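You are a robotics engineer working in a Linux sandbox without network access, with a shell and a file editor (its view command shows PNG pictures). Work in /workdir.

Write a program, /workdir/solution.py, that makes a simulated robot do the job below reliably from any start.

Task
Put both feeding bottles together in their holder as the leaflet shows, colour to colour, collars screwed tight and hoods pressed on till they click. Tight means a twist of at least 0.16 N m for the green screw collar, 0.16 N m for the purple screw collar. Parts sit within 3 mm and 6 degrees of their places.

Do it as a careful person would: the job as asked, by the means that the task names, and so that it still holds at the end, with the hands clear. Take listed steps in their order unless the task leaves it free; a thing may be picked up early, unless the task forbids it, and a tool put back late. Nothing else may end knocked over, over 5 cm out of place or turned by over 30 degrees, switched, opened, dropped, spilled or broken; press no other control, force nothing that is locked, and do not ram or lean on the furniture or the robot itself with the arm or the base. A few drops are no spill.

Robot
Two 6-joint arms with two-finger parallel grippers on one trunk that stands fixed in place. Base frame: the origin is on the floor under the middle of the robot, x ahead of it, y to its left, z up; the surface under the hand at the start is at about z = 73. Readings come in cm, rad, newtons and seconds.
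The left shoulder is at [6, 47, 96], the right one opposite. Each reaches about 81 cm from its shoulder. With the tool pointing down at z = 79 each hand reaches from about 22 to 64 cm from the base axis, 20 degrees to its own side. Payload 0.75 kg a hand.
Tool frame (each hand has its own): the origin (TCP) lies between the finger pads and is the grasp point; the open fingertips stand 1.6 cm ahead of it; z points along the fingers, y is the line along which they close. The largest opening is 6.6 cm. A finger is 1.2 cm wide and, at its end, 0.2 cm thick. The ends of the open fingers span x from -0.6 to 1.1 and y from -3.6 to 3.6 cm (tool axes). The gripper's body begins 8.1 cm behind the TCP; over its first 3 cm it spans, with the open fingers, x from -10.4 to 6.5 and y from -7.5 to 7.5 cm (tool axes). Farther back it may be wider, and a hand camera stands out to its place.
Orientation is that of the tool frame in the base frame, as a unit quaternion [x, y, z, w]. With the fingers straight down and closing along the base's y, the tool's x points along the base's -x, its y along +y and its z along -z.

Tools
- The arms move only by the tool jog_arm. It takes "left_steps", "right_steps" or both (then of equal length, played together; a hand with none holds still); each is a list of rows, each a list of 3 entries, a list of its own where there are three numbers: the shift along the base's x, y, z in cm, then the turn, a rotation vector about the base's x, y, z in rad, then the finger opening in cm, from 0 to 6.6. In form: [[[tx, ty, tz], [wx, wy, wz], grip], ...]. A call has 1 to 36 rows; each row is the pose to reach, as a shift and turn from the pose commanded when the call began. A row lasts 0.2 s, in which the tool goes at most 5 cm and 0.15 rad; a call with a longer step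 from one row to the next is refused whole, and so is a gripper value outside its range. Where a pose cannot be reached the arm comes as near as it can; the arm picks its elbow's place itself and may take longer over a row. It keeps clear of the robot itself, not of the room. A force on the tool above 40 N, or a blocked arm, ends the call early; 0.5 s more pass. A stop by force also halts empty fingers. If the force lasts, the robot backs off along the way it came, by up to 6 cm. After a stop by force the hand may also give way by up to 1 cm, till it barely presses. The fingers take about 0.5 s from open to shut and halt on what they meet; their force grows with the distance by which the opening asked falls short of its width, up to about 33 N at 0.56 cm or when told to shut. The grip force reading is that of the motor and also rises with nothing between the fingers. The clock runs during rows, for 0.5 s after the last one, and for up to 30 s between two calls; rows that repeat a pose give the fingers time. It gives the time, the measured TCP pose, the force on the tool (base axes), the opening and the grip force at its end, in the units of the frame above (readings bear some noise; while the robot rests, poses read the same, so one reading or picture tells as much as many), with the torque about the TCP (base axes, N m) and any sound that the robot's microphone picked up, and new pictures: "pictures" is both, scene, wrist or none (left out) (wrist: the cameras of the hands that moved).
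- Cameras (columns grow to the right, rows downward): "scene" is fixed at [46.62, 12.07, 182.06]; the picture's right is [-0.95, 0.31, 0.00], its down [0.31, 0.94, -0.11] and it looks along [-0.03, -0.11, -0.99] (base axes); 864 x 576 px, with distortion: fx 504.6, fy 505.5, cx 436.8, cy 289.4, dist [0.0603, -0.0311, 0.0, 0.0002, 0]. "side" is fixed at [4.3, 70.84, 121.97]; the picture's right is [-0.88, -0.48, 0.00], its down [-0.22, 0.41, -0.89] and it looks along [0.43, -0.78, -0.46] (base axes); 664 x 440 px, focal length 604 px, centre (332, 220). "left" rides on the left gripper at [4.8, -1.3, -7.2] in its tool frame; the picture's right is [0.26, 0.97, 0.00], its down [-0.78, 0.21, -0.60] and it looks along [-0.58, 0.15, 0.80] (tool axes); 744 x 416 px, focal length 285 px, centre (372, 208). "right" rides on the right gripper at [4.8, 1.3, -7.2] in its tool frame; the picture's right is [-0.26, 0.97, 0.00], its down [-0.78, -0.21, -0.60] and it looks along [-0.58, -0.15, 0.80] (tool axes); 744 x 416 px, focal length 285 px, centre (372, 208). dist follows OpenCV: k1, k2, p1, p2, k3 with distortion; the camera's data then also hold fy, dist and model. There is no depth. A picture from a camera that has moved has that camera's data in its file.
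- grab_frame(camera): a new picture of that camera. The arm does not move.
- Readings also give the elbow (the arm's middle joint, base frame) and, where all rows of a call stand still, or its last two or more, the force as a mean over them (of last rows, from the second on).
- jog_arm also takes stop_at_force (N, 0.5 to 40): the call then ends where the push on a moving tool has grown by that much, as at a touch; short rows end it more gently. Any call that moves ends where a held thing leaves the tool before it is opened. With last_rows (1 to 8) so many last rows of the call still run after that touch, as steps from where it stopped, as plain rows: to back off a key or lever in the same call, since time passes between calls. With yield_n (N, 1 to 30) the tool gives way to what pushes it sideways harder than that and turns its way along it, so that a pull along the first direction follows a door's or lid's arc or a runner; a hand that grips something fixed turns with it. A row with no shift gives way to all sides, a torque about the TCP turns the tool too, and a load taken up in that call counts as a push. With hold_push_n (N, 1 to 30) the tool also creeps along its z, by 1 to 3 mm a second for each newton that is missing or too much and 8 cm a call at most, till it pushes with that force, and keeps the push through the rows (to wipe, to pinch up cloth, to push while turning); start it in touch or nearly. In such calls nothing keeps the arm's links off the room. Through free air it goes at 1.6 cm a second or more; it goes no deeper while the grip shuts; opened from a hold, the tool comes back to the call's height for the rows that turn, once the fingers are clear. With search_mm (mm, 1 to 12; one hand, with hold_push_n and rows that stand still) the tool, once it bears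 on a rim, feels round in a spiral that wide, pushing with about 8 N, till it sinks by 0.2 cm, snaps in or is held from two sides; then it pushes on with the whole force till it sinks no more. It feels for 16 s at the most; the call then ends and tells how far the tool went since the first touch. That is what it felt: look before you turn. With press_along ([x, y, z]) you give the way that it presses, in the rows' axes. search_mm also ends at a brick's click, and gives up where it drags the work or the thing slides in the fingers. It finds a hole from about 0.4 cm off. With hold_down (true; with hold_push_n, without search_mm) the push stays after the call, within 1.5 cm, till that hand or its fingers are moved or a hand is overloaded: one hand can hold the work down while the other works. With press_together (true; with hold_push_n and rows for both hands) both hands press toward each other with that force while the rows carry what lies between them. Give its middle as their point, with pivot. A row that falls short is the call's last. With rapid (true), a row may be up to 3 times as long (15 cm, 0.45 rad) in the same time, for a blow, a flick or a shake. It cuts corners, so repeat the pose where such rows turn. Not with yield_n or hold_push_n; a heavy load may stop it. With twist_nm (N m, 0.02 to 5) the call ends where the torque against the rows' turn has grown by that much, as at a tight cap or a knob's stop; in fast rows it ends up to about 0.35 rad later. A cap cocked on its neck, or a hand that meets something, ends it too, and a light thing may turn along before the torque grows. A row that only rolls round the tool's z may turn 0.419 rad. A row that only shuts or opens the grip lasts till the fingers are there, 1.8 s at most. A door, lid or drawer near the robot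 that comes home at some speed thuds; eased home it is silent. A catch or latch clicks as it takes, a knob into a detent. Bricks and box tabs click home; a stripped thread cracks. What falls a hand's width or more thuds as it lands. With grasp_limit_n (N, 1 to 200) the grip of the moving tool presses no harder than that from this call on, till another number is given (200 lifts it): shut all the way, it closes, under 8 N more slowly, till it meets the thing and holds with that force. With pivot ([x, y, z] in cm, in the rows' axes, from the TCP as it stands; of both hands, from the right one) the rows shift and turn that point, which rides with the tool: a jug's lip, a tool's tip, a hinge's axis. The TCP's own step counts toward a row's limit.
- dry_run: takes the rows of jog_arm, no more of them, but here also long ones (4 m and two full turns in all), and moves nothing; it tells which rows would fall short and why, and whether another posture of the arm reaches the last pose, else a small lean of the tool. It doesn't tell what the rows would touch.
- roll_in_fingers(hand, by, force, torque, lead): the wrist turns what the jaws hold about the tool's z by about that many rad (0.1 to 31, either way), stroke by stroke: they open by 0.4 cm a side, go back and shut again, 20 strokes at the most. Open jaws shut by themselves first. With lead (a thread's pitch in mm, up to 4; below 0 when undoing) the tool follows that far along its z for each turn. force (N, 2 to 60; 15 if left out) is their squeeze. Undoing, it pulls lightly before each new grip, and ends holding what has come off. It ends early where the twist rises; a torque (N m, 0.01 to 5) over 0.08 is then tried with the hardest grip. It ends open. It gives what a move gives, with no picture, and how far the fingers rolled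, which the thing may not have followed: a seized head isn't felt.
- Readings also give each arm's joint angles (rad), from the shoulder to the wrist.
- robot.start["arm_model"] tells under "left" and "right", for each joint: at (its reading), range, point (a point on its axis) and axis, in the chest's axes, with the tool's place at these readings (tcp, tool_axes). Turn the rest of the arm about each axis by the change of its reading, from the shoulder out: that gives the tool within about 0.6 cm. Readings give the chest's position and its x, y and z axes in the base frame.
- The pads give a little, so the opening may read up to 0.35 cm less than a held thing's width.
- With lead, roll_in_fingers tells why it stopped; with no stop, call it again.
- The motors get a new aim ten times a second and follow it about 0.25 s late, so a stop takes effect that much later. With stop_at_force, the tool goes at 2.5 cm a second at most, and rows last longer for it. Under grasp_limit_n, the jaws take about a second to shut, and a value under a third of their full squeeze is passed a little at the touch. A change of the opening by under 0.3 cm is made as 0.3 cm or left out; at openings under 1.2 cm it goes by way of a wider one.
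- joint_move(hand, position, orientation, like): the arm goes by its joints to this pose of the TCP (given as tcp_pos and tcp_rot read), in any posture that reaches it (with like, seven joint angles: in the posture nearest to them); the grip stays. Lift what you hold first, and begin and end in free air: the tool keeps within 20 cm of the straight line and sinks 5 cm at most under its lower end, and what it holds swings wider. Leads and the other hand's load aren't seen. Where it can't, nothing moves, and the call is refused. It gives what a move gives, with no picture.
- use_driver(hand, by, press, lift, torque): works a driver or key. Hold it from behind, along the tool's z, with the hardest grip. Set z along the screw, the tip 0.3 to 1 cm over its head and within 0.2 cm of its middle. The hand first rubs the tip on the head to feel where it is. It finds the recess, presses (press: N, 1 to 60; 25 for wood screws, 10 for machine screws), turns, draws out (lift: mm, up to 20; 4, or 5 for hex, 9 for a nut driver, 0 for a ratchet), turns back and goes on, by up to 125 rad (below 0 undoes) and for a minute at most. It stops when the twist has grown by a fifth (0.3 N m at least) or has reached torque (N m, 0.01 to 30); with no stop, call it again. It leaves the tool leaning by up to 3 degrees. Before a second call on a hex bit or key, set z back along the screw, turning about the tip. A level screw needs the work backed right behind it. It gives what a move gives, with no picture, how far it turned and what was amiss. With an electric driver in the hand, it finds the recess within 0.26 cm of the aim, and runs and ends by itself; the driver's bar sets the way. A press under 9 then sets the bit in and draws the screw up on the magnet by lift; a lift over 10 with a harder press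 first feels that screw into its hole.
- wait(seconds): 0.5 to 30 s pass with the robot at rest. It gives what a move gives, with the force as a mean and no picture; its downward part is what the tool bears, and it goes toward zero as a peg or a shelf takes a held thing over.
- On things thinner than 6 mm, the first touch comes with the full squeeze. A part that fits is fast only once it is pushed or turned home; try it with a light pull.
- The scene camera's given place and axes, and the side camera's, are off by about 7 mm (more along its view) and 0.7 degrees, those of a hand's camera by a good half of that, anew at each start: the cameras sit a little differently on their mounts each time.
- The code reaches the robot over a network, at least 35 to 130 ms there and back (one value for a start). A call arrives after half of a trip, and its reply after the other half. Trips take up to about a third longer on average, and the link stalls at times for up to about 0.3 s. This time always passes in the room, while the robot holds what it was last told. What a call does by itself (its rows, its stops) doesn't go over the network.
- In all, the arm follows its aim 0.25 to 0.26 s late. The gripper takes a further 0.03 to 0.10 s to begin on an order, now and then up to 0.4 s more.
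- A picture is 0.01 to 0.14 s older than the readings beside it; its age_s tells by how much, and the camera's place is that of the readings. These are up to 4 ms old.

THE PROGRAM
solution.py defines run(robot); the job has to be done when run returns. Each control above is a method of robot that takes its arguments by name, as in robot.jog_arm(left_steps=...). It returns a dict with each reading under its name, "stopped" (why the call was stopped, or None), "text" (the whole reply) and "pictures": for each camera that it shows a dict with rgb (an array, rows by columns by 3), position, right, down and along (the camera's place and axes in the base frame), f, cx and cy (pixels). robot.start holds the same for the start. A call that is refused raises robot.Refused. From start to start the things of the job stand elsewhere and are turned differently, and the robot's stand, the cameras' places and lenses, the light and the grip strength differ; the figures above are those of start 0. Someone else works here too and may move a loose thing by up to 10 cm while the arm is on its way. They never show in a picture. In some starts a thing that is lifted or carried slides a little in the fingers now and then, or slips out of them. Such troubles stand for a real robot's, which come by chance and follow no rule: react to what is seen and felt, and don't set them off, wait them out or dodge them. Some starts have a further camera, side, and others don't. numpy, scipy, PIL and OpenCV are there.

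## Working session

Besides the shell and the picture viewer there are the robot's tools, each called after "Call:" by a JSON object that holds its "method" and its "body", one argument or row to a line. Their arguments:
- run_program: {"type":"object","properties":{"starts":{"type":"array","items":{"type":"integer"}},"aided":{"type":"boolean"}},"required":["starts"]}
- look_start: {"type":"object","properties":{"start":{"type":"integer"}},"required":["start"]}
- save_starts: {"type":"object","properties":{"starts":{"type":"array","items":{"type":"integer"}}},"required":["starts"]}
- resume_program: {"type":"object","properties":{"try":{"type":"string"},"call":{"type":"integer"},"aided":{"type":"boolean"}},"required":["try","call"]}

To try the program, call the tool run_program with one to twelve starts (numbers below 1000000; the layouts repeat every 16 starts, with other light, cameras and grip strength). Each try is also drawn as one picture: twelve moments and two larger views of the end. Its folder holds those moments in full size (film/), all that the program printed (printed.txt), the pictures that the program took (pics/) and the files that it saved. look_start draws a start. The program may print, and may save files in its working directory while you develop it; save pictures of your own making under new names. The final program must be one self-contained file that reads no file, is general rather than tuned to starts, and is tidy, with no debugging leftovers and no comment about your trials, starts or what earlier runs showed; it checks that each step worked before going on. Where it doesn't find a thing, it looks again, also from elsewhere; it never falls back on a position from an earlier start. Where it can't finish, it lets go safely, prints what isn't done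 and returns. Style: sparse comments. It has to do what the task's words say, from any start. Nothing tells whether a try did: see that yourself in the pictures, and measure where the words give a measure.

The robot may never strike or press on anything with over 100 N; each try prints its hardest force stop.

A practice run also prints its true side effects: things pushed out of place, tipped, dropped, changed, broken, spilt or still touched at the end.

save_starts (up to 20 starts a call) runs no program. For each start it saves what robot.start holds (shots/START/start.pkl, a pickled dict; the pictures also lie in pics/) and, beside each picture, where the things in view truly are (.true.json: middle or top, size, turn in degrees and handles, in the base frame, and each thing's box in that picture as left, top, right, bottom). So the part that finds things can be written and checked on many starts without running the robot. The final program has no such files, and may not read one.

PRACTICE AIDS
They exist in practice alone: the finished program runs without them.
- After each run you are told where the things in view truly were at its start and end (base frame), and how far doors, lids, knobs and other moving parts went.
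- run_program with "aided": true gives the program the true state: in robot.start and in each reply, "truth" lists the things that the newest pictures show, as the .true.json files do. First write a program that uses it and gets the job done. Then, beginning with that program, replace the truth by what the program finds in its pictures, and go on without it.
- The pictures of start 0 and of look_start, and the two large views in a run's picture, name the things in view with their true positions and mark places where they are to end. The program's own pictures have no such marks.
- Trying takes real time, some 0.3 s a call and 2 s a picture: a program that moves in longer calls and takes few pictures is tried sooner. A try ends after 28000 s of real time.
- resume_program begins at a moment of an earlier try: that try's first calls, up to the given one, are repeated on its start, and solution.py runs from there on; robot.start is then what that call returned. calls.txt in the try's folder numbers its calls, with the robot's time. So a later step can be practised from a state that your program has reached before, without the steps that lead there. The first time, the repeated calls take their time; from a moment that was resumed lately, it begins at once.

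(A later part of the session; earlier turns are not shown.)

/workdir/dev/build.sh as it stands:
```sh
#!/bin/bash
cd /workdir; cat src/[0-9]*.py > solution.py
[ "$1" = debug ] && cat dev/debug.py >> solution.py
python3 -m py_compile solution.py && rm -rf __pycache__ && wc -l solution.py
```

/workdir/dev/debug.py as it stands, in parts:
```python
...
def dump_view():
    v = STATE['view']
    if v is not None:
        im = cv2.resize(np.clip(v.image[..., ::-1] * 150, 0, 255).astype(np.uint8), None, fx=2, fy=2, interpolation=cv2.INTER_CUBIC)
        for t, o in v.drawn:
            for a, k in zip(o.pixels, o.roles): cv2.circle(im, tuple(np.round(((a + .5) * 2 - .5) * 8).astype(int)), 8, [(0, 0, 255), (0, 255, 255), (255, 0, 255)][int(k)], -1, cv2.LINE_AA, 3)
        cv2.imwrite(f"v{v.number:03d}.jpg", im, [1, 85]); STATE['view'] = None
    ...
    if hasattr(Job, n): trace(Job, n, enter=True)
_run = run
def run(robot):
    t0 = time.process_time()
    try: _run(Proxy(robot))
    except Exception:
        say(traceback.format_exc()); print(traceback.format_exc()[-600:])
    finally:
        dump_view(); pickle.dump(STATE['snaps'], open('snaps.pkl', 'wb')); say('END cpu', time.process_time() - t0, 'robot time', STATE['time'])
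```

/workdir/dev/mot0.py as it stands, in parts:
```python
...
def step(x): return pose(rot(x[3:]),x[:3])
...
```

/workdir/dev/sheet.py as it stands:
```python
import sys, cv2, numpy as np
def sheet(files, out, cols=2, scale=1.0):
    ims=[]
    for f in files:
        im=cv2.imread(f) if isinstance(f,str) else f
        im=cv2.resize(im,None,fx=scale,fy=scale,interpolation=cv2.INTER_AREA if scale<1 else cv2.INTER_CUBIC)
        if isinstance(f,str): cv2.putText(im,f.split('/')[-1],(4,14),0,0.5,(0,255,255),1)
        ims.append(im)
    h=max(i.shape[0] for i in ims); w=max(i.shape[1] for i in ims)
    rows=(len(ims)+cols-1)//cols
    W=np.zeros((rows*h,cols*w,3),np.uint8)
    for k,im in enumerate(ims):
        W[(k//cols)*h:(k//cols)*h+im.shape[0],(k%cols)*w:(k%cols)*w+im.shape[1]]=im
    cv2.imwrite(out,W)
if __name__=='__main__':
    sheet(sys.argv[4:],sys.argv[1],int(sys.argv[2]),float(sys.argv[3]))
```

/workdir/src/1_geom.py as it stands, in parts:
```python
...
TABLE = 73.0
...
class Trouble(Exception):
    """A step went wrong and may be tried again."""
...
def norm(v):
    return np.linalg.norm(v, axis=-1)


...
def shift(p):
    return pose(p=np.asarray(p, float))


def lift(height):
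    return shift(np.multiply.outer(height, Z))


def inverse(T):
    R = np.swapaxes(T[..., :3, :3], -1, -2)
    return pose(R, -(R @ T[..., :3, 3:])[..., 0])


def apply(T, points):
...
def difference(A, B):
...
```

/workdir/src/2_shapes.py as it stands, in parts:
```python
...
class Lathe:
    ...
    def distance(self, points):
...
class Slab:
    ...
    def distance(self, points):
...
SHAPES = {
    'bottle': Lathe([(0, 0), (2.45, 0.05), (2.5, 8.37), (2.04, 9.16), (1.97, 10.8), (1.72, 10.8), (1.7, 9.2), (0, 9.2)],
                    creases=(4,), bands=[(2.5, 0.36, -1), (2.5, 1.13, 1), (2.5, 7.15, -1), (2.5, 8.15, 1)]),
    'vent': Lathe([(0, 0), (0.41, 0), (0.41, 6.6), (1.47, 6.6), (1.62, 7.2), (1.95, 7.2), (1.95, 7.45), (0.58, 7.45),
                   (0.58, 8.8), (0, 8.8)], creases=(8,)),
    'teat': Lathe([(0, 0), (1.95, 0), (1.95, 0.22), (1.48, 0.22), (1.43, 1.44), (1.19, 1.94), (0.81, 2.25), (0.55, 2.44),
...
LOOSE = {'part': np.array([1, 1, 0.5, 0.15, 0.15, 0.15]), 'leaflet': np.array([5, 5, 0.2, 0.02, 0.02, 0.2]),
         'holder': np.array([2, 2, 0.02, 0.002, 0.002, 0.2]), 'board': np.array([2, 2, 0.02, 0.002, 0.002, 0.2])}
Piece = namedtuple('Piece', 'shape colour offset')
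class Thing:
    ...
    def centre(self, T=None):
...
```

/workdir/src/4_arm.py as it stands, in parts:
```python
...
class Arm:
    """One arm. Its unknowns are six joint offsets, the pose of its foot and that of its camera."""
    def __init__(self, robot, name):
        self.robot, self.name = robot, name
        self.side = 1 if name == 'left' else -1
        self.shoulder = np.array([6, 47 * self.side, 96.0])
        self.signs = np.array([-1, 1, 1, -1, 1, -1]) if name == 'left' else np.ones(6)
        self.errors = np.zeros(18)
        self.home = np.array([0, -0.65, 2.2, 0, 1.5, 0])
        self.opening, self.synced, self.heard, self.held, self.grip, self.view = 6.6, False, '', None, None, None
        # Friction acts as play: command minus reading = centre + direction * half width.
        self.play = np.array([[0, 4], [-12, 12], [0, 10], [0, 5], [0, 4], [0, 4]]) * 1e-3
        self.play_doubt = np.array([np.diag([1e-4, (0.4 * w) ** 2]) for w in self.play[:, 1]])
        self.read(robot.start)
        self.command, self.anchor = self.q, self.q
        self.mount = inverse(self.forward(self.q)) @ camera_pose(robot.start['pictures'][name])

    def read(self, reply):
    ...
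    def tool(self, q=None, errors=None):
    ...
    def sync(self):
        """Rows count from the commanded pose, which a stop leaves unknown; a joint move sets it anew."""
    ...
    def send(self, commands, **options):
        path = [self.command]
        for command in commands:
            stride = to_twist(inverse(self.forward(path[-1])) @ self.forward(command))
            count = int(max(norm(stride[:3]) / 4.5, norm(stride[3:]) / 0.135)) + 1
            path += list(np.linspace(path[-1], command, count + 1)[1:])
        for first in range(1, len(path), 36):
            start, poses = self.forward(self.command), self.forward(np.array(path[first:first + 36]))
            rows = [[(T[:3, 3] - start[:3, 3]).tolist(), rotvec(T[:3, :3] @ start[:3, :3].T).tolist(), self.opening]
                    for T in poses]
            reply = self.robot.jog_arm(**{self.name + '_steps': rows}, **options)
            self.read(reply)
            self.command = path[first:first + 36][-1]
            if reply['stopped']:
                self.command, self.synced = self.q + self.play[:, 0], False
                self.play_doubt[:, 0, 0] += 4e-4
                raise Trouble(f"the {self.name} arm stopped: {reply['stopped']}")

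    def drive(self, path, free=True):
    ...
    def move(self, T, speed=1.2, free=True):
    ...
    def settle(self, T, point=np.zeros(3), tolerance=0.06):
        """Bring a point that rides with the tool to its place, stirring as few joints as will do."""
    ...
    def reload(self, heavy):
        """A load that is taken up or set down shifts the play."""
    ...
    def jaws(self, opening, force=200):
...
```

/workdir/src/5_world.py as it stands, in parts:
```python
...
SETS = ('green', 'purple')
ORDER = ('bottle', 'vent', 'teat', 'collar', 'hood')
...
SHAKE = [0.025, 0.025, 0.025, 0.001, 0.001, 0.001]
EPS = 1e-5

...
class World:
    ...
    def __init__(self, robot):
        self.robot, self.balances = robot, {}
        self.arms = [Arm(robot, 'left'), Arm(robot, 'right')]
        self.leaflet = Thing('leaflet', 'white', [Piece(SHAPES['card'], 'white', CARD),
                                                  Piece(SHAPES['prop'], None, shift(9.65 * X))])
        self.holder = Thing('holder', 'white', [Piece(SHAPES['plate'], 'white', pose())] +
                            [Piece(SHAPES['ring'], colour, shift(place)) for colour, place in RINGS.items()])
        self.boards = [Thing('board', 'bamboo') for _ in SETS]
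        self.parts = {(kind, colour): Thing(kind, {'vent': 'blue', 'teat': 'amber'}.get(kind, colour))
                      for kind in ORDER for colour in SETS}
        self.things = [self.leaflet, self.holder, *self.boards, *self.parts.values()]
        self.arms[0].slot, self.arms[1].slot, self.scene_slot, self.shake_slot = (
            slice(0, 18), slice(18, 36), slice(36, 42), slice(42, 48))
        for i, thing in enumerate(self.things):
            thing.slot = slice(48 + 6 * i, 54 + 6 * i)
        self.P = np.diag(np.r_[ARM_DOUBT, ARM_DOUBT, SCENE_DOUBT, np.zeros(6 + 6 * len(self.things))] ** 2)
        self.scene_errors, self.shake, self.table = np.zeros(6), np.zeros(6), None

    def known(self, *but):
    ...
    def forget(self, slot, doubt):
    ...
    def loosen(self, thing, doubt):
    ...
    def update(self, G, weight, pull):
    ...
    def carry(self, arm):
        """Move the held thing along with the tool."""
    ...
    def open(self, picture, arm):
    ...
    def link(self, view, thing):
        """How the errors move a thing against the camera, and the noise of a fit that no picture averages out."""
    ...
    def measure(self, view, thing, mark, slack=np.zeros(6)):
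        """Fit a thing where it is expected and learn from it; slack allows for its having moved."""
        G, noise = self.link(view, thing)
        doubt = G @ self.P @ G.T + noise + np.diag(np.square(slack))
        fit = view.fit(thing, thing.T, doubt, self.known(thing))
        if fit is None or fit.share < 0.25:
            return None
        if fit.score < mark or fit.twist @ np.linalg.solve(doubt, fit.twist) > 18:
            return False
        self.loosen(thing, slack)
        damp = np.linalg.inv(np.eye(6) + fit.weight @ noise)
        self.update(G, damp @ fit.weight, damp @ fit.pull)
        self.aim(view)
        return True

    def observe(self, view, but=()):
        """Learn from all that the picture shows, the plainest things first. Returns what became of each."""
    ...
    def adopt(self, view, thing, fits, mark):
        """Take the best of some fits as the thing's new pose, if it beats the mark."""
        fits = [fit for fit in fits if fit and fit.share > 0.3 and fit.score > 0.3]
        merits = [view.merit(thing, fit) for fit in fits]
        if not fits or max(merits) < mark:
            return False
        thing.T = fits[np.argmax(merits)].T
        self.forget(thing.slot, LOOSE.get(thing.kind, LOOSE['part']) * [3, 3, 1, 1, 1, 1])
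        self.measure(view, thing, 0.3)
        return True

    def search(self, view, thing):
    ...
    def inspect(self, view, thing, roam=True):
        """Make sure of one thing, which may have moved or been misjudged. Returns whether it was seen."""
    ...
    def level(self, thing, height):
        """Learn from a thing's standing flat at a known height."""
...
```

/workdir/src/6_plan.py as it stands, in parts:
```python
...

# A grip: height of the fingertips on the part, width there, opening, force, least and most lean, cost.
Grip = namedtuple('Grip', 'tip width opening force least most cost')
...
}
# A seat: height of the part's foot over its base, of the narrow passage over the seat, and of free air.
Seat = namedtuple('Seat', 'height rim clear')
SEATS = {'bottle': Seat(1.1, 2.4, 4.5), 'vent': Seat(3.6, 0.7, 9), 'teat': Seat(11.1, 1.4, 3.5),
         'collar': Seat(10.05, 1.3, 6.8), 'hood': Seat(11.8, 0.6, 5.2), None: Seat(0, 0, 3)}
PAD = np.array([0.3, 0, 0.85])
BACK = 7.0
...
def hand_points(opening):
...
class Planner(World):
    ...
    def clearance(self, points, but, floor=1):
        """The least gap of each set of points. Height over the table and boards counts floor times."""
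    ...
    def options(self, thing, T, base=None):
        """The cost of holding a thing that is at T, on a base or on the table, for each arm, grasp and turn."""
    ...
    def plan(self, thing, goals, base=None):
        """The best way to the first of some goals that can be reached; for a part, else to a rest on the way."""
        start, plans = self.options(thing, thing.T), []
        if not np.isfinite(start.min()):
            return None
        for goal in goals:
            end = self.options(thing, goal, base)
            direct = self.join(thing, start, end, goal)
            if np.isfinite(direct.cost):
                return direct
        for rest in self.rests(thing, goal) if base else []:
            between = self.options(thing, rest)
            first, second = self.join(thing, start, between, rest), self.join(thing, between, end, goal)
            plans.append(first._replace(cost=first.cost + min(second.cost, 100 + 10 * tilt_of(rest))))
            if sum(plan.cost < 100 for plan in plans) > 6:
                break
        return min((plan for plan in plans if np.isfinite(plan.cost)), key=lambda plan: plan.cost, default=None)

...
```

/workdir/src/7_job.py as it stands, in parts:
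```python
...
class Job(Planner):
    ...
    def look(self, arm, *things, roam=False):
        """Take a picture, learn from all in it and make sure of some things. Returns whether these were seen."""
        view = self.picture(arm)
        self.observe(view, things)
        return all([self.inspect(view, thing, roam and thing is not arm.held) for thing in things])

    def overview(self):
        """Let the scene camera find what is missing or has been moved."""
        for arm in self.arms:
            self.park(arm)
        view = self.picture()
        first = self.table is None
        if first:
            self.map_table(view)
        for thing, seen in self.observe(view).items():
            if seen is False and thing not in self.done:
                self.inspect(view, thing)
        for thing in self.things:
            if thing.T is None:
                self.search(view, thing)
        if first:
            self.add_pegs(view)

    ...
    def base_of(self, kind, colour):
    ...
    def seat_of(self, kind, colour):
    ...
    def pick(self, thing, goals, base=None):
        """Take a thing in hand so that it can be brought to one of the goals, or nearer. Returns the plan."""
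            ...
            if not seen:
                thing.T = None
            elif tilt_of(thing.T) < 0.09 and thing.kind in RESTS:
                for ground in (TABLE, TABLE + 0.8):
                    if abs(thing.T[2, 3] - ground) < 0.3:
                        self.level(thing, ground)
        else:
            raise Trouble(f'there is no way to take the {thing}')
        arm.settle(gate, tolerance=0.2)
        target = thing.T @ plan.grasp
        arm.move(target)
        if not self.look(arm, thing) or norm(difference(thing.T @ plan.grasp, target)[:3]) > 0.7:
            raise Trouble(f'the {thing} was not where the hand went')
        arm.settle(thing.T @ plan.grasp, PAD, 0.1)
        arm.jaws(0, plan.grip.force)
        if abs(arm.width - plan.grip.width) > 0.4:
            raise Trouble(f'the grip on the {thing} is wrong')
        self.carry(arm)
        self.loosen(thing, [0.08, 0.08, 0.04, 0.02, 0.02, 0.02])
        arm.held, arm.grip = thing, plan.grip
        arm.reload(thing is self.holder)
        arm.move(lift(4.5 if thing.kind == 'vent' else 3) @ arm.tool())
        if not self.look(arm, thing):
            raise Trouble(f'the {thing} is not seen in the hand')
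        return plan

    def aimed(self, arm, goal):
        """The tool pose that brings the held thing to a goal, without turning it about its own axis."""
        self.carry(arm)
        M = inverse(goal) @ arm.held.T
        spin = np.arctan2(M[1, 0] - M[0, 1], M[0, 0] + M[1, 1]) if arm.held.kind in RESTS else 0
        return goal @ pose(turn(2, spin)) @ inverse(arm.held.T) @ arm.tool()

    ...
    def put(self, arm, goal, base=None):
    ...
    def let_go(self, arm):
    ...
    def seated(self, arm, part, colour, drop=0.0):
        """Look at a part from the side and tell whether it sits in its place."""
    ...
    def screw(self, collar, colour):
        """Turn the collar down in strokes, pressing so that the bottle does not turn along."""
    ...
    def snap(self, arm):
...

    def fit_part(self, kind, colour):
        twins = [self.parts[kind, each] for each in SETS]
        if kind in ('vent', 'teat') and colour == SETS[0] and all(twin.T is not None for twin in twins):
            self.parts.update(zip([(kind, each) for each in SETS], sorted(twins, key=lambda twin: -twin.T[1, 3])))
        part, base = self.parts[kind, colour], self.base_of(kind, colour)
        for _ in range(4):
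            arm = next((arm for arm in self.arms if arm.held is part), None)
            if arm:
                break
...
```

Call:
{"method": "run_program", "body": {
  "starts": [15,0,9],
  "aided": true
}}

```text
start 15: the program ran to its end; ended at 248 s after 161 calls; force stops 0; side effects: none; picture: runs/019_start15/film.png
truly, at the start (base frame, cm): twin bottle holder middle [40.2, -1.8, 74.8], turned -76.0 degrees; green banded bottle middle [54.1, 41.5, 79.2], turned -13.0 degrees; blue vent tube middle [54.5, 26.0, 78.2], turned -90.0 degrees; amber teat middle [46.5, 30.9, 75.8], turned 109.0 degrees; purple banded bottle middle [50.9, -27.3, 79.2], turned -72.0 degrees; blue vent tube middle [53.2, -19.7, 78.2], turned -171.0 degrees; amber teat middle [44.3, -19.9, 75.8], turned -21.0 degrees; green screw collar middle [34.7, 28.3, 74.3], turned -62.0 degrees; green teat hood middle [35.7, 44.7, 75.1], turned 138.0 degrees; purple screw collar middle [34.1, -23.1, 74.3], turned 110.0 degrees; purple teat hood middle [63.8, -26.8, 75.1], turned 78.0 degrees; green bottle board middle [48.5, 32.0, 74.9], turned -90.0 degrees
truly, at the end (base frame, cm): twin bottle holder middle [40.3, -1.8, 74.8], turned -76.0 degrees; green banded bottle middle [39.0, 2.9, 79.5], turned -69.0 degrees; blue vent tube middle [39.1, 2.8, 82.1], turned -119.0 degrees; amber teat middle [46.5, 30.9, 75.8], turned 109.0 degrees; purple banded bottle middle [41.4, -6.5, 79.5], turned -29.0 degrees; blue vent tube middle [53.2, -19.7, 78.2], turned -171.0 degrees; amber teat middle [44.3, -19.9, 75.8], turned -21.0 degrees; green screw collar middle [34.7, 28.3, 74.3], turned -62.0 degrees; green teat hood middle [35.7, 44.7, 75.1], turned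 138.0 degrees; purple screw collar middle [34.1, -23.1, 74.3], turned 110.0 degrees; purple teat hood middle [63.8, -26.8, 75.1], turned 78.0 degrees; green bottle board middle [48.5, 32.0, 74.9], turned -90.0 degrees; purple bottle board middle [49.5, -26.0, 74.9], turned -90.0 degrees
Traceback (most recent call last):
  File "solution.py", line 1496, in run
    try: _run(Proxy(robot))
         ~~~~^^^^^^^^^^^^^^
  File "solution.py", line 1392, in run
    Job(robot).run()
    ~~~~~~~~~~~~~~^^
  File "solution.py", line 1386, in run
    self.fit_part(kind, colour)
    ~~~~~~~~~~~~~^^^^^^^^^^^^^^
  File "solution.py", line 1426, in g
    try: r = f(self, *a, **k)
             ~^^^^^^^^^^^^^^^
  File "solution.py", line 1365, in fit_part
    raise Trouble(f'the {part} does not sit right')
<run_path>.Trouble: the blue vent does not sit right

start 0: the program ran to its end; ended at 373 s after 264 calls; force stops 0; side effects: fb green teat is still touched; picture: runs/019_start0/film.png
truly, at the start (base frame, cm): twin bottle holder middle [41.1, -13.9, 74.8], turned -23.0 degrees; green banded bottle middle [56.8, 31.3, 79.2], turned 62.0 degrees; blue vent tube middle [43.9, 36.9, 77.4], turned 20.0 degrees; amber teat middle [56.2, 20.0, 75.8], turned 104.0 degrees; purple banded bottle middle [54.0, -40.2, 79.2], turned 28.0 degrees; blue vent tube middle [35.1, -25.4, 77.4], turned -7.0 degrees; amber teat middle [51.3, -28.0, 75.8], turned 159.0 degrees; green screw collar middle [38.7, 22.6, 75.1], turned 10.0 degrees; green teat hood middle [46.0, 28.5, 75.9], turned -90.0 degrees; purple screw collar middle [48.5, -46.1, 75.1], turned -119.0 degrees; purple teat hood middle [40.8, -42.3, 75.6], turned 108.0 degrees; purple bottle board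 middle [54.4, -38.4, 74.9], turned -113.0 degrees; green bottle board middle [48.5, 22.0, 74.9], turned -90.0 degrees
truly, at the end (base frame, cm): twin bottle holder middle [41.0, -1.8, 74.8], turned -63.0 degrees; green banded bottle middle [38.8, 2.4, 79.5], turned 13.0 degrees; blue vent tube middle [38.8, 2.4, 82.1], turned -12.0 degrees; amber teat middle [56.3, 20.0, 78.7], turned 103.0 degrees; purple banded bottle middle [43.3, -6.1, 79.5], turned 85.0 degrees; blue vent tube middle [43.2, -6.1, 82.1], turned -11.0 degrees; amber teat middle [51.3, -28.0, 75.8], turned 159.0 degrees; green screw collar middle [38.7, 22.6, 75.1], turned 10.0 degrees; green teat hood middle [46.0, 28.5, 75.9], turned -90.0 degrees; purple screw collar middle [48.5, -46.1, 75.1], turned -119.0 degrees; purple teat hood middle [40.8, -42.3, 75.6], turned 108.0 degrees; green bottle board middle [48.5, 22.0, 74.9], turned -90.0 degrees; feeding bottle leaflet middle [83.1, 0.3, 86.3], turned -80.0 degrees; purple bottle board middle [54.4, -38.4, 74.9], turned -113.0 degrees
 1392, in run
    Job(robot).run()
    ~~~~~~~~~~~~~~^^
  File "solution.py", line 1386, in run
    self.fit_part(kind, colour)
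    ~~~~~~~~~~~~~^^^^^^^^^^^^^^
  File "solution.py", line 1426, in g
    try: r = f(self, *a, **k)
             ~^^^^^^^^^^^^^^^
  File "solution.py", line 1353, in fit_part
    plan = self.pick(part, [seat], base)
  File "solution.py", line 1426, in g
    try: r = f(self, *a, **k)
             ~^^^^^^^^^^^^^^^
  File "solution.py", line 1222, in pick
    raise Trouble(f'the {thing} is not seen in the hand')
<run_path>.Trouble: the amber teat is not seen in the hand

start 9: the program ran to its end; ended at 239 s after 161 calls; force stops 0; side effects: none; picture: runs/019_start9/film.png
truly, at the start (base frame, cm): twin bottle holder middle [36.2, -1.9, 74.8], turned 17.0 degrees; green banded bottle middle [37.1, 50.8, 78.4], turned 84.0 degrees; blue vent tube middle [45.0, 34.0, 78.2], turned 11.0 degrees; amber teat middle [34.1, 31.9, 75.8], turned -120.0 degrees; purple banded bottle middle [61.9, -17.2, 78.4], turned 123.0 degrees; blue vent tube middle [42.8, -35.7, 77.4], turned -165.0 degrees; amber teat middle [29.1, -13.4, 75.0], turned 137.0 degrees; green screw collar middle [30.2, 39.1, 74.9], turned -53.0 degrees; green teat hood middle [47.2, 50.6, 75.1], turned 43.0 degrees; purple screw collar middle [59.0, -29.2, 74.3], turned 5.0 degrees; purple teat hood middle [29.3, -31.5, 75.1], turned -67.0 degrees; green bottle board middle [40.0, 33.0, 74.9], turned -120.0 degrees; purple bottle board middle [44.5, -21.0, 74.9], turned -90.0 degrees; feeding bottle leaflet middle [72.7, 15.4, 86.3], turned -106.0 degrees
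truly, at the end (base frame, cm): twin bottle holder middle [37.7, -0.3, 74.8], turned -43.0 degrees; green banded bottle middle [34.1, 3.0, 79.5], turned 42.0 degrees; blue vent tube middle [52.5, 30.6, 74.7], turned 72.0 degrees; amber teat middle [34.1, 31.9, 75.8], turned -120.0 degrees; purple banded bottle middle [41.2, -3.4, 79.5], turned 140.0 degrees; blue vent tube middle [42.8, -35.7, 77.4], turned -165.0 degrees; amber teat middle [29.1, -13.4, 75.0], turned 137.0 degrees; green screw collar middle [30.2, 39.1, 74.9], turned -53.0 degrees; green teat hood middle [47.2, 50.6, 75.1], turned 43.0 degrees; purple screw collar middle [59.0, -29.2, 74.3], turned 5.0 degrees; purple teat hood middle [29.3, -31.5, 75.1], turned -67.0 degrees; green bottle board middle [40.0, 33.0, 74.9], turned -120.0 degrees; feeding bottle leaflet middle [72.7, 15.4, 86.3], turned -106.0 degrees
", line 1392, in run
    Job(robot).run()
    ~~~~~~~~~~~~~~^^
  File "solution.py", line 1386, in run
    self.fit_part(kind, colour)
    ~~~~~~~~~~~~~^^^^^^^^^^^^^^
  File "solution.py", line 1426, in g
    try: r = f(self, *a, **k)
             ~^^^^^^^^^^^^^^^
  File "solution.py", line 1353, in fit_part
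    plan = self.pick(part, [seat], base)
  File "solution.py", line 1426, in g
    try: r = f(self, *a, **k)
             ~^^^^^^^^^^^^^^^
  File "solution.py", line 1215, in pick
    raise Trouble(f'the grip on the {thing} is wrong')
<run_path>.Trouble: the grip on the blue vent is wrong
```

```bash
cd /workdir && sed -i 's/say(traceback.format_exc()); print(traceback.format_exc()\[-600:\])/say(traceback.format_exc(-2)); print(traceback.format_exc()[-90:])/' dev/debug.py && cat > dev/tl.sh <<'E'
#!/bin/bash
# tl.sh run from to [grep -v pattern]
awk -v a=$2 -v b=$3 '$1+0>=a && $1+0<=b && $1 ~ /^[0-9]+$/' /workdir/runs/$1*/log.txt | grep -v -E "${4:-ZZZ}" | sed -E 's/ +/ /g; s/\[ /[/g; s/inspect (\w+) (True|False) =/i \1/' | cut -c1-170
E
chmod +x dev/tl.sh; dev/tl.sh 019_start15 152 170 'pic'; echo; dev/tl.sh 019_start0 248 270 'pic'; echo; dev/tl.sh 019_start9 148 170
```

```text
153 settle L 0.05 = miss [0.13 -0.36 1.23 -0.27 -0.18 -0.1 ] F1
154 move L = miss [-0.96 2.58 -3.09 0.42 -0.02 -0.13] F1
155 move L = miss [0. 0.79 0.68 0.14 -0.15 -0.08] F4
156 i gbot True 0.58/0.57 tw[-0.77 1. 1.3 ] at [39.13 3.1 74.1 ] tilt 0.1 true [39.0, 2.8, 79.5] 0 err [1.23 3.02 -0.01]
156 i bven True 0.61/0.64 tw[0.29 -0.27 -0.62] at [39.2 3.03 77.67] tilt 0.6 true [39.1, 2.8, 82.1] 0 err [0.61 2.61 -0.29]
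156 misfit bven = (0.03 -0.03 0.01) 
156 < lower L gbot = True 
156 > let_go L
157 jaws L 3.40 = w3.38 at [39.26 2.94 87.03] F[-1.8 2.7 0.4] M[0.08 0.01 -0.02] q5 0.10
158 move L = miss [-2. 2.14 -3.35 0.25 0.63 0.02] F-2
158 > seated L bven green 0.00
159 ADOPT gbot mark 0.54 [-0.11 0.1 0.49 -0.42 0.14 0.09]
159 i gbot True 0.41/0.75 tw[-0.49 0.54 6.43] at [39.02 3.2 74.59] tilt 0.4 true [39.0, 2.9, 79.5] 0 err [0.26 3.41 4.93]
159 i bven True 0.81/0.34 tw[-0.6 1.16 -0.21] at [39.22 3.03 77.64] tilt 1.6 true [39.1, 2.8, 82.1] 0 err [0.35 3.26 -0.66]
160 travel L = [35.4 7.21 93.55] q[-0.92 0.4 1.44 -0.05 1.12 0.09] miss [1.61 -2.45 5.98 1.23 -7.86 2.87]
161 i gbot True 0.49/0.74 tw[-0.7 0.75 2.27] at [39.05 3.18 74.69] tilt 0.9 true [39.0, 2.9, 79.5] 0 err [0.08 3.59 5.86]
161 i bven True 0.55/0.26 tw[-0.12 -0.03 0.05] at [39.23 3.02 77.63] tilt 1.7 true [39.1, 2.8, 82.1] 0 err [0.36 3.18 -0.71]
161 misfit bven = (0.18 -0.66 0.02) 
161 < seated L bven green 0.00 = False 
161 TROUBLE the blue vent does not sit right
161 Traceback (most recent call last):
161 END cpu 23.481709802 robot time 247.5

248 i pbot True 0.48/0.76 tw[-0.71 -0.29 3. ] at [43. -6. 74.11] tilt 0.1 true [43.3, -6.1, 79.5] 0 err [-2.94 1.01 0.14]
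248 i bven True 0.87/0.93 tw[-0.31 -0.21 -0.02] at [43.19 -5.87 77.57] tilt 2.0 true [43.2, -6.1, 82.1] 0 err [-1.56 1.67 -1.35]
249 travel R = [36.72 -9.1 93.79] q[0.91 0.45 1.34 -0.04 1.27 0.2 ] miss [5.17 1.11 -7.11 -6.01 3.83 9.58]
250 i pbot True 0.51/0.71 tw[-2.46 -1.02 5.02] at [43. -6. 74.12] tilt 0.1 true [43.3, -6.1, 79.5] 0 err [-2.94 1.04 0.2 ]
250 i bven True 0.75/0.73 tw[0.05 0.06 0.4 ] at [43.14 -5.9 77.61] tilt 1.7 true [43.2, -6.1, 82.1] 0 err [-1.79 1.53 -0.9 ]
250 misfit bven = (0.06 -0.11 0.03) 
250 < seated R bven purple 0.00 = True 
250 > fit_part teat green
251 travel R = [23.79 -46.86 104.66] q[-0.01 -0.68 2.2 0.01 1.5 -0.02] miss [-11.11 -25.15 0.16 8.85 0.61 -15.59]
252 plan atea gbot = plan(1.1 L tip0.5 lean10 goal[38.56 2.53 85.18] tilt0) 
253 travel L = [55.84 21.56 81.34] q[-0.42 0.87 1.04 -0.17 1.18 1.26] miss [4.48 30.22 -4.9 1.04 -3.75 2.46]
254 i atea True 0.69/1.00 tw[0.07 -0.72 -0.66] at [55.95 20.12 73.76] tilt 0.5 true [56.2, 20.0, 75.8] 0 err [-2.6 1.32 -0.43]
254 plan atea gbot = plan(0.7 L tip0.5 lean10 goal[38.56 2.53 85.18] tilt0) 
255 travel L = [55.75 21.3 82.76] q[-0.42 0.84 1.04 -0.17 1.2 1.25] miss [0.52 0.75 3.6 -0.95 4.8 -3.79]
256 i atea True 0.68/1.00 tw[0.03 -1.06 -1.55] at [55.94 20.13 73.77] tilt 0.1 true [56.2, 20.0, 75.8] 0 err [-2.58 1.33 -0.29]
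256 plan atea gbot = plan(0.7 L tip0.5 lean10 goal[38.56 2.53 85.18] tilt0) 
259 settle L = miss [0.46 -0.07 1.26 0.01 -0.14 -0.2 ] F1
260 move L = miss [-0.09 0.58 -0.57 -0.09 -0.03 0.53] F3
261 i atea True 0.60/1.00 tw[0.15 0.01 -0.13] at [55.95 20.13 73.78] tilt 0.1 true [56.2, 20.0, 75.8] 0 err [-2.53 1.35 -0.23]
261 settle L 0.10 = miss [0.47 0.65 -0.49 -0.1 -0.08 0.49] F3
262 jaws L 0 3 = w2.46 at [56.1 19.74 75.99] F[3.8 0.6 4.8] M[0.13 0.06 -0.01] q5 1.25
263 move L = miss [-0.76 0.53 -1.53 0.17 0.44 -0.14] F-3
264 i atea False 0.30/1.00 tw[1.12 -4.69 -3.87] at [55.9 20.21 76.6 ] tilt 0.4 true [56.3, 20.0, 78.7] 0 err [-3.9 2.07 -1.02]
264 TROUBLE the amber teat is not seen in the hand
264 TROUBLE the amber teat is not seen in the hand
264 Traceback (most recent call last):
264 END cpu 36.670078222 robot time 372.4

148 travel R = [36.68 -4.77 89.58] q[0.96 0.42 1.6 -0.09 0.75 0.17] miss [0.87 -8.54 10.01 -2.71 -13.36 2.35]
149 pic149 R bboa97 bboa53 wlea70 gbot59
149 i whol True 0.80/0.39 tw[0.18 -0.19 0.2 ] at [37.72 -0.23 73. ] tilt 0.1 true [37.7, -0.3, 74.8] 0 err [0.19 0.77 -0.51]
149 i pbot True 0.51/0.73 tw[0.08 -0.04 -0.11] at [41.19 -3.49 74.07] tilt 0.7 true [41.2, -3.4, 79.5] 0 err [0.39 -0.51 -0.31]
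149 misfit pbot = (0.02 -0.03 0.01) 
149 < seated R pbot purple 0.00 = True 
149 > fit_part vent green
150 travel R = [24.33 -46.89 104.72] q[0. -0.67 2.2 0. 1.5 0. ] miss [2.6 -23.69 -2.67 3.9 0.3 0.27]
151 pic151 None whol81 bboa97 bboa95 wlea99 gbot!24 pbot!32 bven86 bven88 gcol56 pcol61 ghoo83 phoo65 atea46 atea53
151 > pick bven gbot
151 plan bven gbot = plan(0.8 L tip7.7 lean5 goal[34.14 3.07 77.67] tilt0) 
152 travel L = [44.47 33.98 89.37] q[-0.32 0.23 1.84 -0.02 0.98 -0.11] miss [-4.49 17.93 1.89 1.64 -9.25 -11.51]
153 pic153 L bboa89 ghoo71
153 i bven True 0.76/1.00 tw[0.34 0.13 -1.35] at [45.03 34.03 73.79] tilt 0.6 true [45.0, 34.0, 78.2] 0 err [-0.15 0.34 -0.14]
153 plan bven gbot = plan(0.4 L tip7.7 lean5 goal[34.14 3.07 77.67] tilt0) 
157 settle L = miss [-0.28 -0.06 -0.15 0.5 -0.81 0.52] F0
158 move L = miss [-4.53 0.59 -2.46 0.4 0.58 0.03] F2
159 pic159 L bboa83 ghoo59
159 i bven True 0.53/0.96 tw[0.69 0.15 -1.19] at [44.96 34.04 73.79] tilt 0.1 true [45.0, 34.0, 78.2] 0 err [-0.41 0.41 -0.13]
160 settle L 0.10 = miss [-0.48 0.76 -1.16 0.06 -0.51 0.06] F-2
161 jaws L 0 20 = w0.0 at [45.18 34.16 83.15] F[0.8 0.2 -1.3] M[0.07 0.04 -0.04] q5 -0.11
161 TROUBLE the grip on the blue vent is wrong
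161 TROUBLE the grip on the blue vent is wrong
161 Traceback (most recent call last):
161 END cpu 24.264793228000002 robot time 239.1
```

```bash
cd /workdir && python3 dev/sheet.py /tmp/a.jpg 2 0.55 runs/019_start9/v{153,159}.jpg runs/019_start0/v{261,264}.jpg runs/019_start15/v{159,161}.jpg; ls runs/019_start9 runs/019_start9/film | head -80 | tr '\n' ' '; tail -5 runs/019_start9/calls.txt | cut -c1-300
```

```text
runs/019_start9: calls.txt film film.png log.txt pics printed.txt snaps.pkl solution.py v005.jpg v007.jpg v009.jpg v011.jpg v013.jpg v015.jpg v017.jpg v019.jpg v022.jpg v024.jpg v026.jpg v028.jpg v030.jpg v032.jpg v034.jpg v036.jpg v039.jpg v044.jpg v046.jpg v051.jpg v058.jpg v061.jpg v063.jpg v065.jpg v067.jpg v070.jpg v072.jpg v074.jpg v080.jpg v095.jpg v098.jpg v100.jpg v102.jpg v104.jpg v106.jpg v109.jpg v120.jpg v122.jpg v124.jpg v134.jpg v144.jpg v147.jpg v149.jpg v151.jpg v153.jpg v159.jpg  runs/019_start9/film: 00_0s.png 01_14s.png 02_42s.png 03_66s.png 04_87s.png 05_108s.png 06_115s.png 07_138s.png 08_166s.png 09_186s.png 10_219s.png 11_239s.png 157 233.3 s jog_arm
158 235.3 s jog_arm
159 235.3 s grab_frame
160 236.5 s jog_arm
161 239.1 s jog_arm
```

View /tmp/a.jpg

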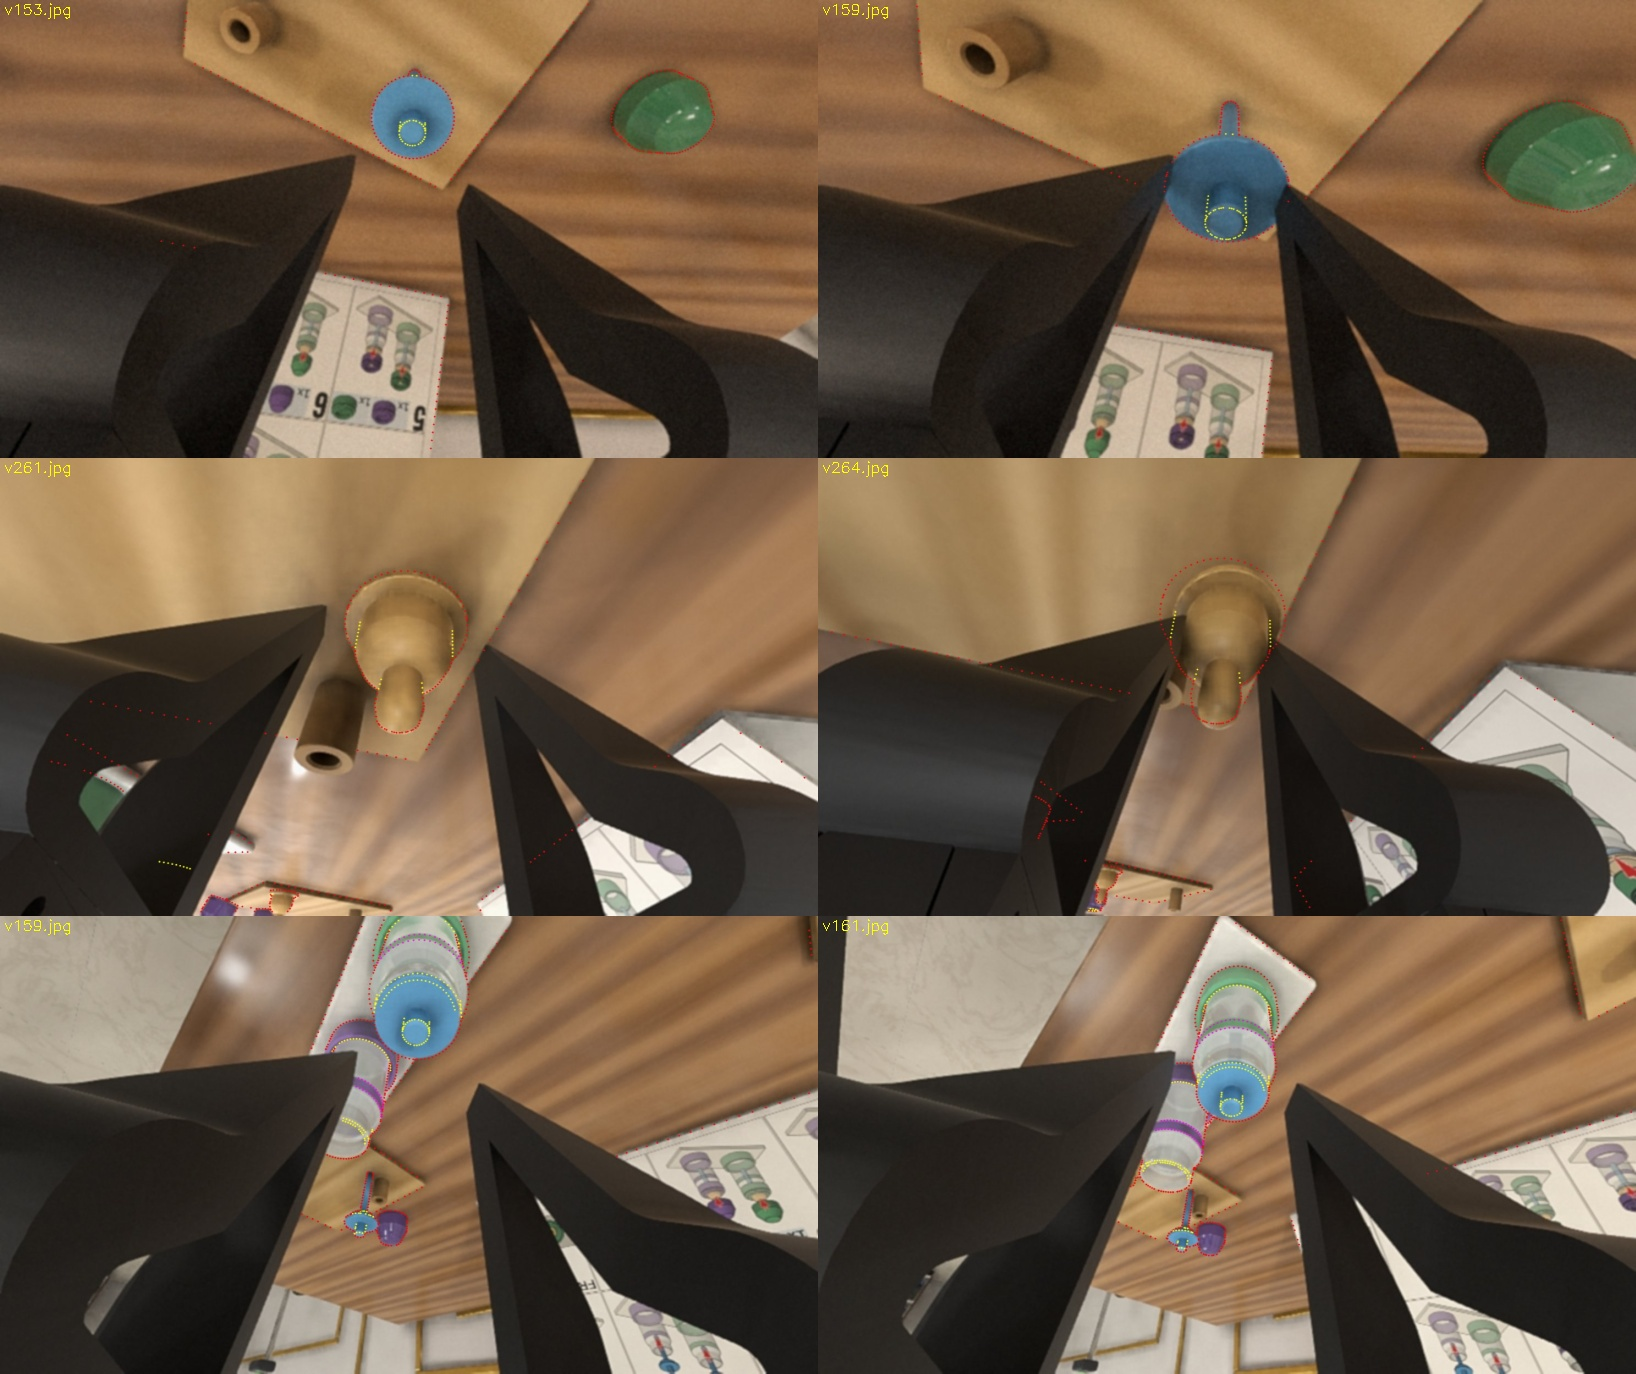

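```bash
cd /workdir && cat > dev/ed.py <<'E'
def sub(f, a, b):
    f = '/workdir/' + f; s = open(f).read(); assert s.count(a) == 1, (f, a, s.count(a)); open(f, 'w').write(s.replace(a, b))
def between(f, a, b, new):
    """replace from marker a up to (not including) marker b; b None = end of file"""
    f = '/workdir/' + f; s = open(f).read(); assert s.count(a) == 1, (f, a, s.count(a)); i = s.index(a); j = len(s) if b is None else s.index(b, i + 1)
    open(f, 'w').write(s[:i] + new + s[j:])
E
PYTHONPATH=dev python3 - <<'E'
from ed import *
sub('src/5_world.py', "self.scene_errors, self.shake, self.table = np.zeros(6), np.zeros(6), None", "self.scene_errors, self.shake, self.table, self.mounted = np.zeros(6), np.zeros(6), None, []")
sub('src/5_world.py', """        thing.T = fits[np.argmax(merits)].T
        self.forget(thing.slot, LOOSE.get(thing.kind, LOOSE['part']) * [3, 3, 1, 1, 1, 1])
        self.measure(view, thing, 0.3)
        return True
""", """        before, thing.T = thing.T, fits[np.argmax(merits)].T
        self.forget(thing.slot, LOOSE.get(thing.kind, LOOSE['part']) * [3, 3, 1, 1, 1, 1])
        self.measure(view, thing, 0.3)
        for bottle in self.mounted if thing is self.holder else []:
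            bottle.T = thing.T @ inverse(before) @ bottle.T
            self.loosen(bottle, NUDGE)
        return True
""")
sub('src/5_world.py', """        G, noise = self.link(view, thing)
        others, doubt = self.known(thing), LOOSE""", """        if thing in self.mounted:
            return self.measure(view, thing, 0.3) or self.measure(view, thing, 0.33, NUDGE)
        G, noise = self.link(view, thing)
        others, doubt = self.known(thing), LOOSE""")
sub('src/5_world.py', "EPS = 1e-5", "NUDGE = np.array([0.3, 0.3, 0, 0, 0, 0])\nEPS = 1e-5")
between('src/6_plan.py', "# A grip:", "# A seat", """# A grip: height of the fingertips on the part, width there, opening before and in the grip, force, range of lean, cost.
Grip = namedtuple('Grip', 'tip width opening shut force least most cost')
GRIPS = {
    'holder': [Grip(1.6, 4.65, 6.6, 0, 200, 0, 20, 0)],
    'bottle': [Grip(6.3, 4.8, 6.6, 0, 200, 0, 60, 0), Grip(4.6, 4.8, 6.6, 0, 200, 30, 180, 0.3)],
    'vent': [Grip(7.8, 1.1, 4.8, 0, 20, 0, 60, 0), Grip(4.0, 0.75, 3.0, 0, 20, 55, 125, 5)],
    'teat': [Grip(0.55, 2.7, 5.0, 2.7, 3, 0, 130, 0), Grip(0.8, 2.7, 5.0, 2.65, 3, 0, 130, 2)],
    'collar': [Grip(0.35, 4.85, 6.6, 0, 200, 0, 180, 0), Grip(0.75, 4.85, 6.6, 0, 200, 0, 60, 2)],
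    'hood': [Grip(0.4, 4.8, 6.6, 0, 200, 0, 180, 0), Grip(0.8, 4.8, 6.6, 0, 200, 0, 60, 2)],
}
""")
sub('src/6_plan.py', "start, plans = self.options(thing, thing.T), []", "start, plans = self.options(thing, thing.T, base if base and base.distance(thing.centre()[None]) < 2 else None), []")
between('src/7_job.py', "        arm.settle(gate, tolerance=0.2)", "    def aimed(", """        target = thing.T @ plan.grasp
        arm.settle(gate, tolerance=0.2)
        arm.move(target @ shift(-1.2 * Z))
        if not self.look(arm, thing) or norm(difference(thing.T @ plan.grasp, target)[:3]) > 0.7:
            raise Trouble(f'the {thing} was not where the hand went')
        target = thing.T @ plan.grasp
        arm.settle(target @ shift(-1.2 * Z), PAD, 0.1)
        arm.move(target, speed=0.4)
        arm.settle(target, PAD, 0.13)
        arm.jaws(plan.grip.shut, plan.grip.force)
        if abs(arm.width - plan.grip.width) > 0.4:
            raise Trouble(f'the grip on the {thing} is wrong')
        self.carry(arm)
        self.loosen(thing, [0.08, 0.08, 0.04, 0.02, 0.02, 0.02])
        arm.held, arm.grip = thing, plan.grip
        arm.reload(thing is self.holder)
        arm.move(lift(4.5 if thing.kind == 'vent' else 3) @ arm.tool())
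        self.look(arm, thing)
        return plan

""")
sub('src/7_job.py', """        self.observe(view, things)
        return all([self.inspect(view, thing, roam and thing is not arm.held) for thing in things])
""", """        self.observe(view, things)
        seen = all([self.inspect(view, thing, roam and thing is not arm.held) for thing in things])
        if arm.held and not self.holds(arm):
            raise Trouble(f'the {arm.held} is not in the hand')
        return seen

    def holds(self, arm):
        self.carry(arm)
        return arm.width > arm.grip.width - 0.6 and arm.held.distance(apply(arm.tool(), PAD))[0] < (
            2.5 if arm.held is self.holder else 0.8)
""")
sub('src/7_job.py', "if seen is False and thing not in self.done:", "if seen is False:")
between('src/7_job.py', "    def fit_part(", None, '''    def fetch(self, part, colour):
        """Get a part in hand as it is needed, setting it down and taking it anew where one grasp won't do."""
        for _ in range(4):
            self.overview()
            seat = self.seat_of(part.kind, colour)
            plan = self.pick(part, [seat], self.base_of(part.kind, colour))
            if plan.goal is seat:
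                return plan.arm
            self.put(plan.arm, lambda: plan.goal)
            self.let_go(plan.arm)
        raise Trouble(f'the {part} cannot be taken as it is needed')

    def fit_part(self, kind, colour):
        twins = [self.parts[kind, each] for each in SETS]
        if kind in ('vent', 'teat') and colour == SETS[0] and all(twin.T is not None for twin in twins):
            self.parts.update(zip([(kind, each) for each in SETS], sorted(twins, key=lambda twin: -twin.T[1, 3])))
        part, base = self.parts[kind, colour], self.base_of(kind, colour)
        arm = next((arm for arm in self.arms if arm.held is part), None) or self.fetch(part, colour)
        self.loosen(base, NUDGE / 8)
        self.put(arm, lambda: self.seat_of(kind, colour), base)
        if kind == 'hood':
            self.snap(arm)
        self.let_go(arm)
        if not self.seated(arm, part, colour, 0.1 * (kind == 'hood')):
            raise Trouble(f'the {part} does not sit right')
        drop = {'collar': 0.45, 'hood': 0.1}.get(kind, 0)
        if kind == 'collar':
            arm = self.screw(part, colour)
            self.loosen(part, [0.05, 0.05, 0.4, 0.02, 0.02, 0.02])
            if not self.seated(arm, part, colour, drop):
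                raise Trouble(f'the {part} is not screwed down')
        if kind == 'bottle':
            self.level(part, TABLE + SEATS[kind].height)
            self.mounted.append(part)
        else:
            base.pieces.append(Piece(SHAPES[kind], part.colour, lift(SEATS[kind].height - drop)))
            self.things.remove(part)
        self.done.append(part)

    def recover(self):
        """After a mishap, see what the hands still hold and draw them back into free air."""
        for arm in self.arms:
            if not arm.synced:
                arm.sync()
            if arm.held and (arm.lost or not self.holds(arm)):
                arm.held.T, arm.held = None, None
            arm.lost = False
            if arm.held:
                arm.move(lift(4) @ arm.tool())
            elif self.clearance(apply(arm.tool(), hand_points(arm.width)), []) < 3:
                arm.jaws(6.6)
                arm.move(arm.tool() @ shift(-BACK * Z))

    def persist(self, step, *args):
        for attempt in range(6):
            try:
                if attempt:
                    self.recover()
                return step(*args)
            except Trouble as trouble:
                failure = trouble
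        raise failure

    def run(self):
        for arm in self.arms:
            arm.sync()
        self.persist(self.survey)
        self.persist(self.set_holder)
        for kind in ORDER:
            for colour in SETS:
                self.persist(self.fit_part, kind, colour)
        for arm in self.arms:
            self.persist(self.park, arm)


def run(robot):
    Job(robot).run()
''')
sub('src/4_arm.py', "        # Friction acts", "        self.lost = False\n        # Friction acts")
sub('src/4_arm.py', "                self.play_doubt[:, 0, 0] += 4e-4\n", "                self.play_doubt[:, 0, 0] += 4e-4\n                self.lost = 'force' not in reply['stopped'] and 'block' not in reply['stopped']\n")
sub('dev/debug.py', "_run = run\n", """SENDS = []
_send = Arm.send
def send_(self, commands, **k):
    q0, c0 = self.q, self.command
    try: _send(self, commands, **k)
    finally: SENDS.append(dict(n=STATE['n'], arm=self.name, q0=q0, c0=c0, commands=np.array(commands), q=self.q, c=self.command, held=self.held and self.held.kind, play=self.play.copy(), force=self.force, moment=self.moment, width=self.width, errors=self.errors, jaws=bool(k)))
Arm.send = send_
_run = run
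""")
sub('dev/debug.py', "dump_view(); pickle.dump(STATE['snaps']", "pickle.dump(SENDS, open('sends.pkl', 'wb')); dump_view(); pickle.dump(STATE['snaps']")
E
dev/build.sh debug
```

```text
1551 solution.py
```

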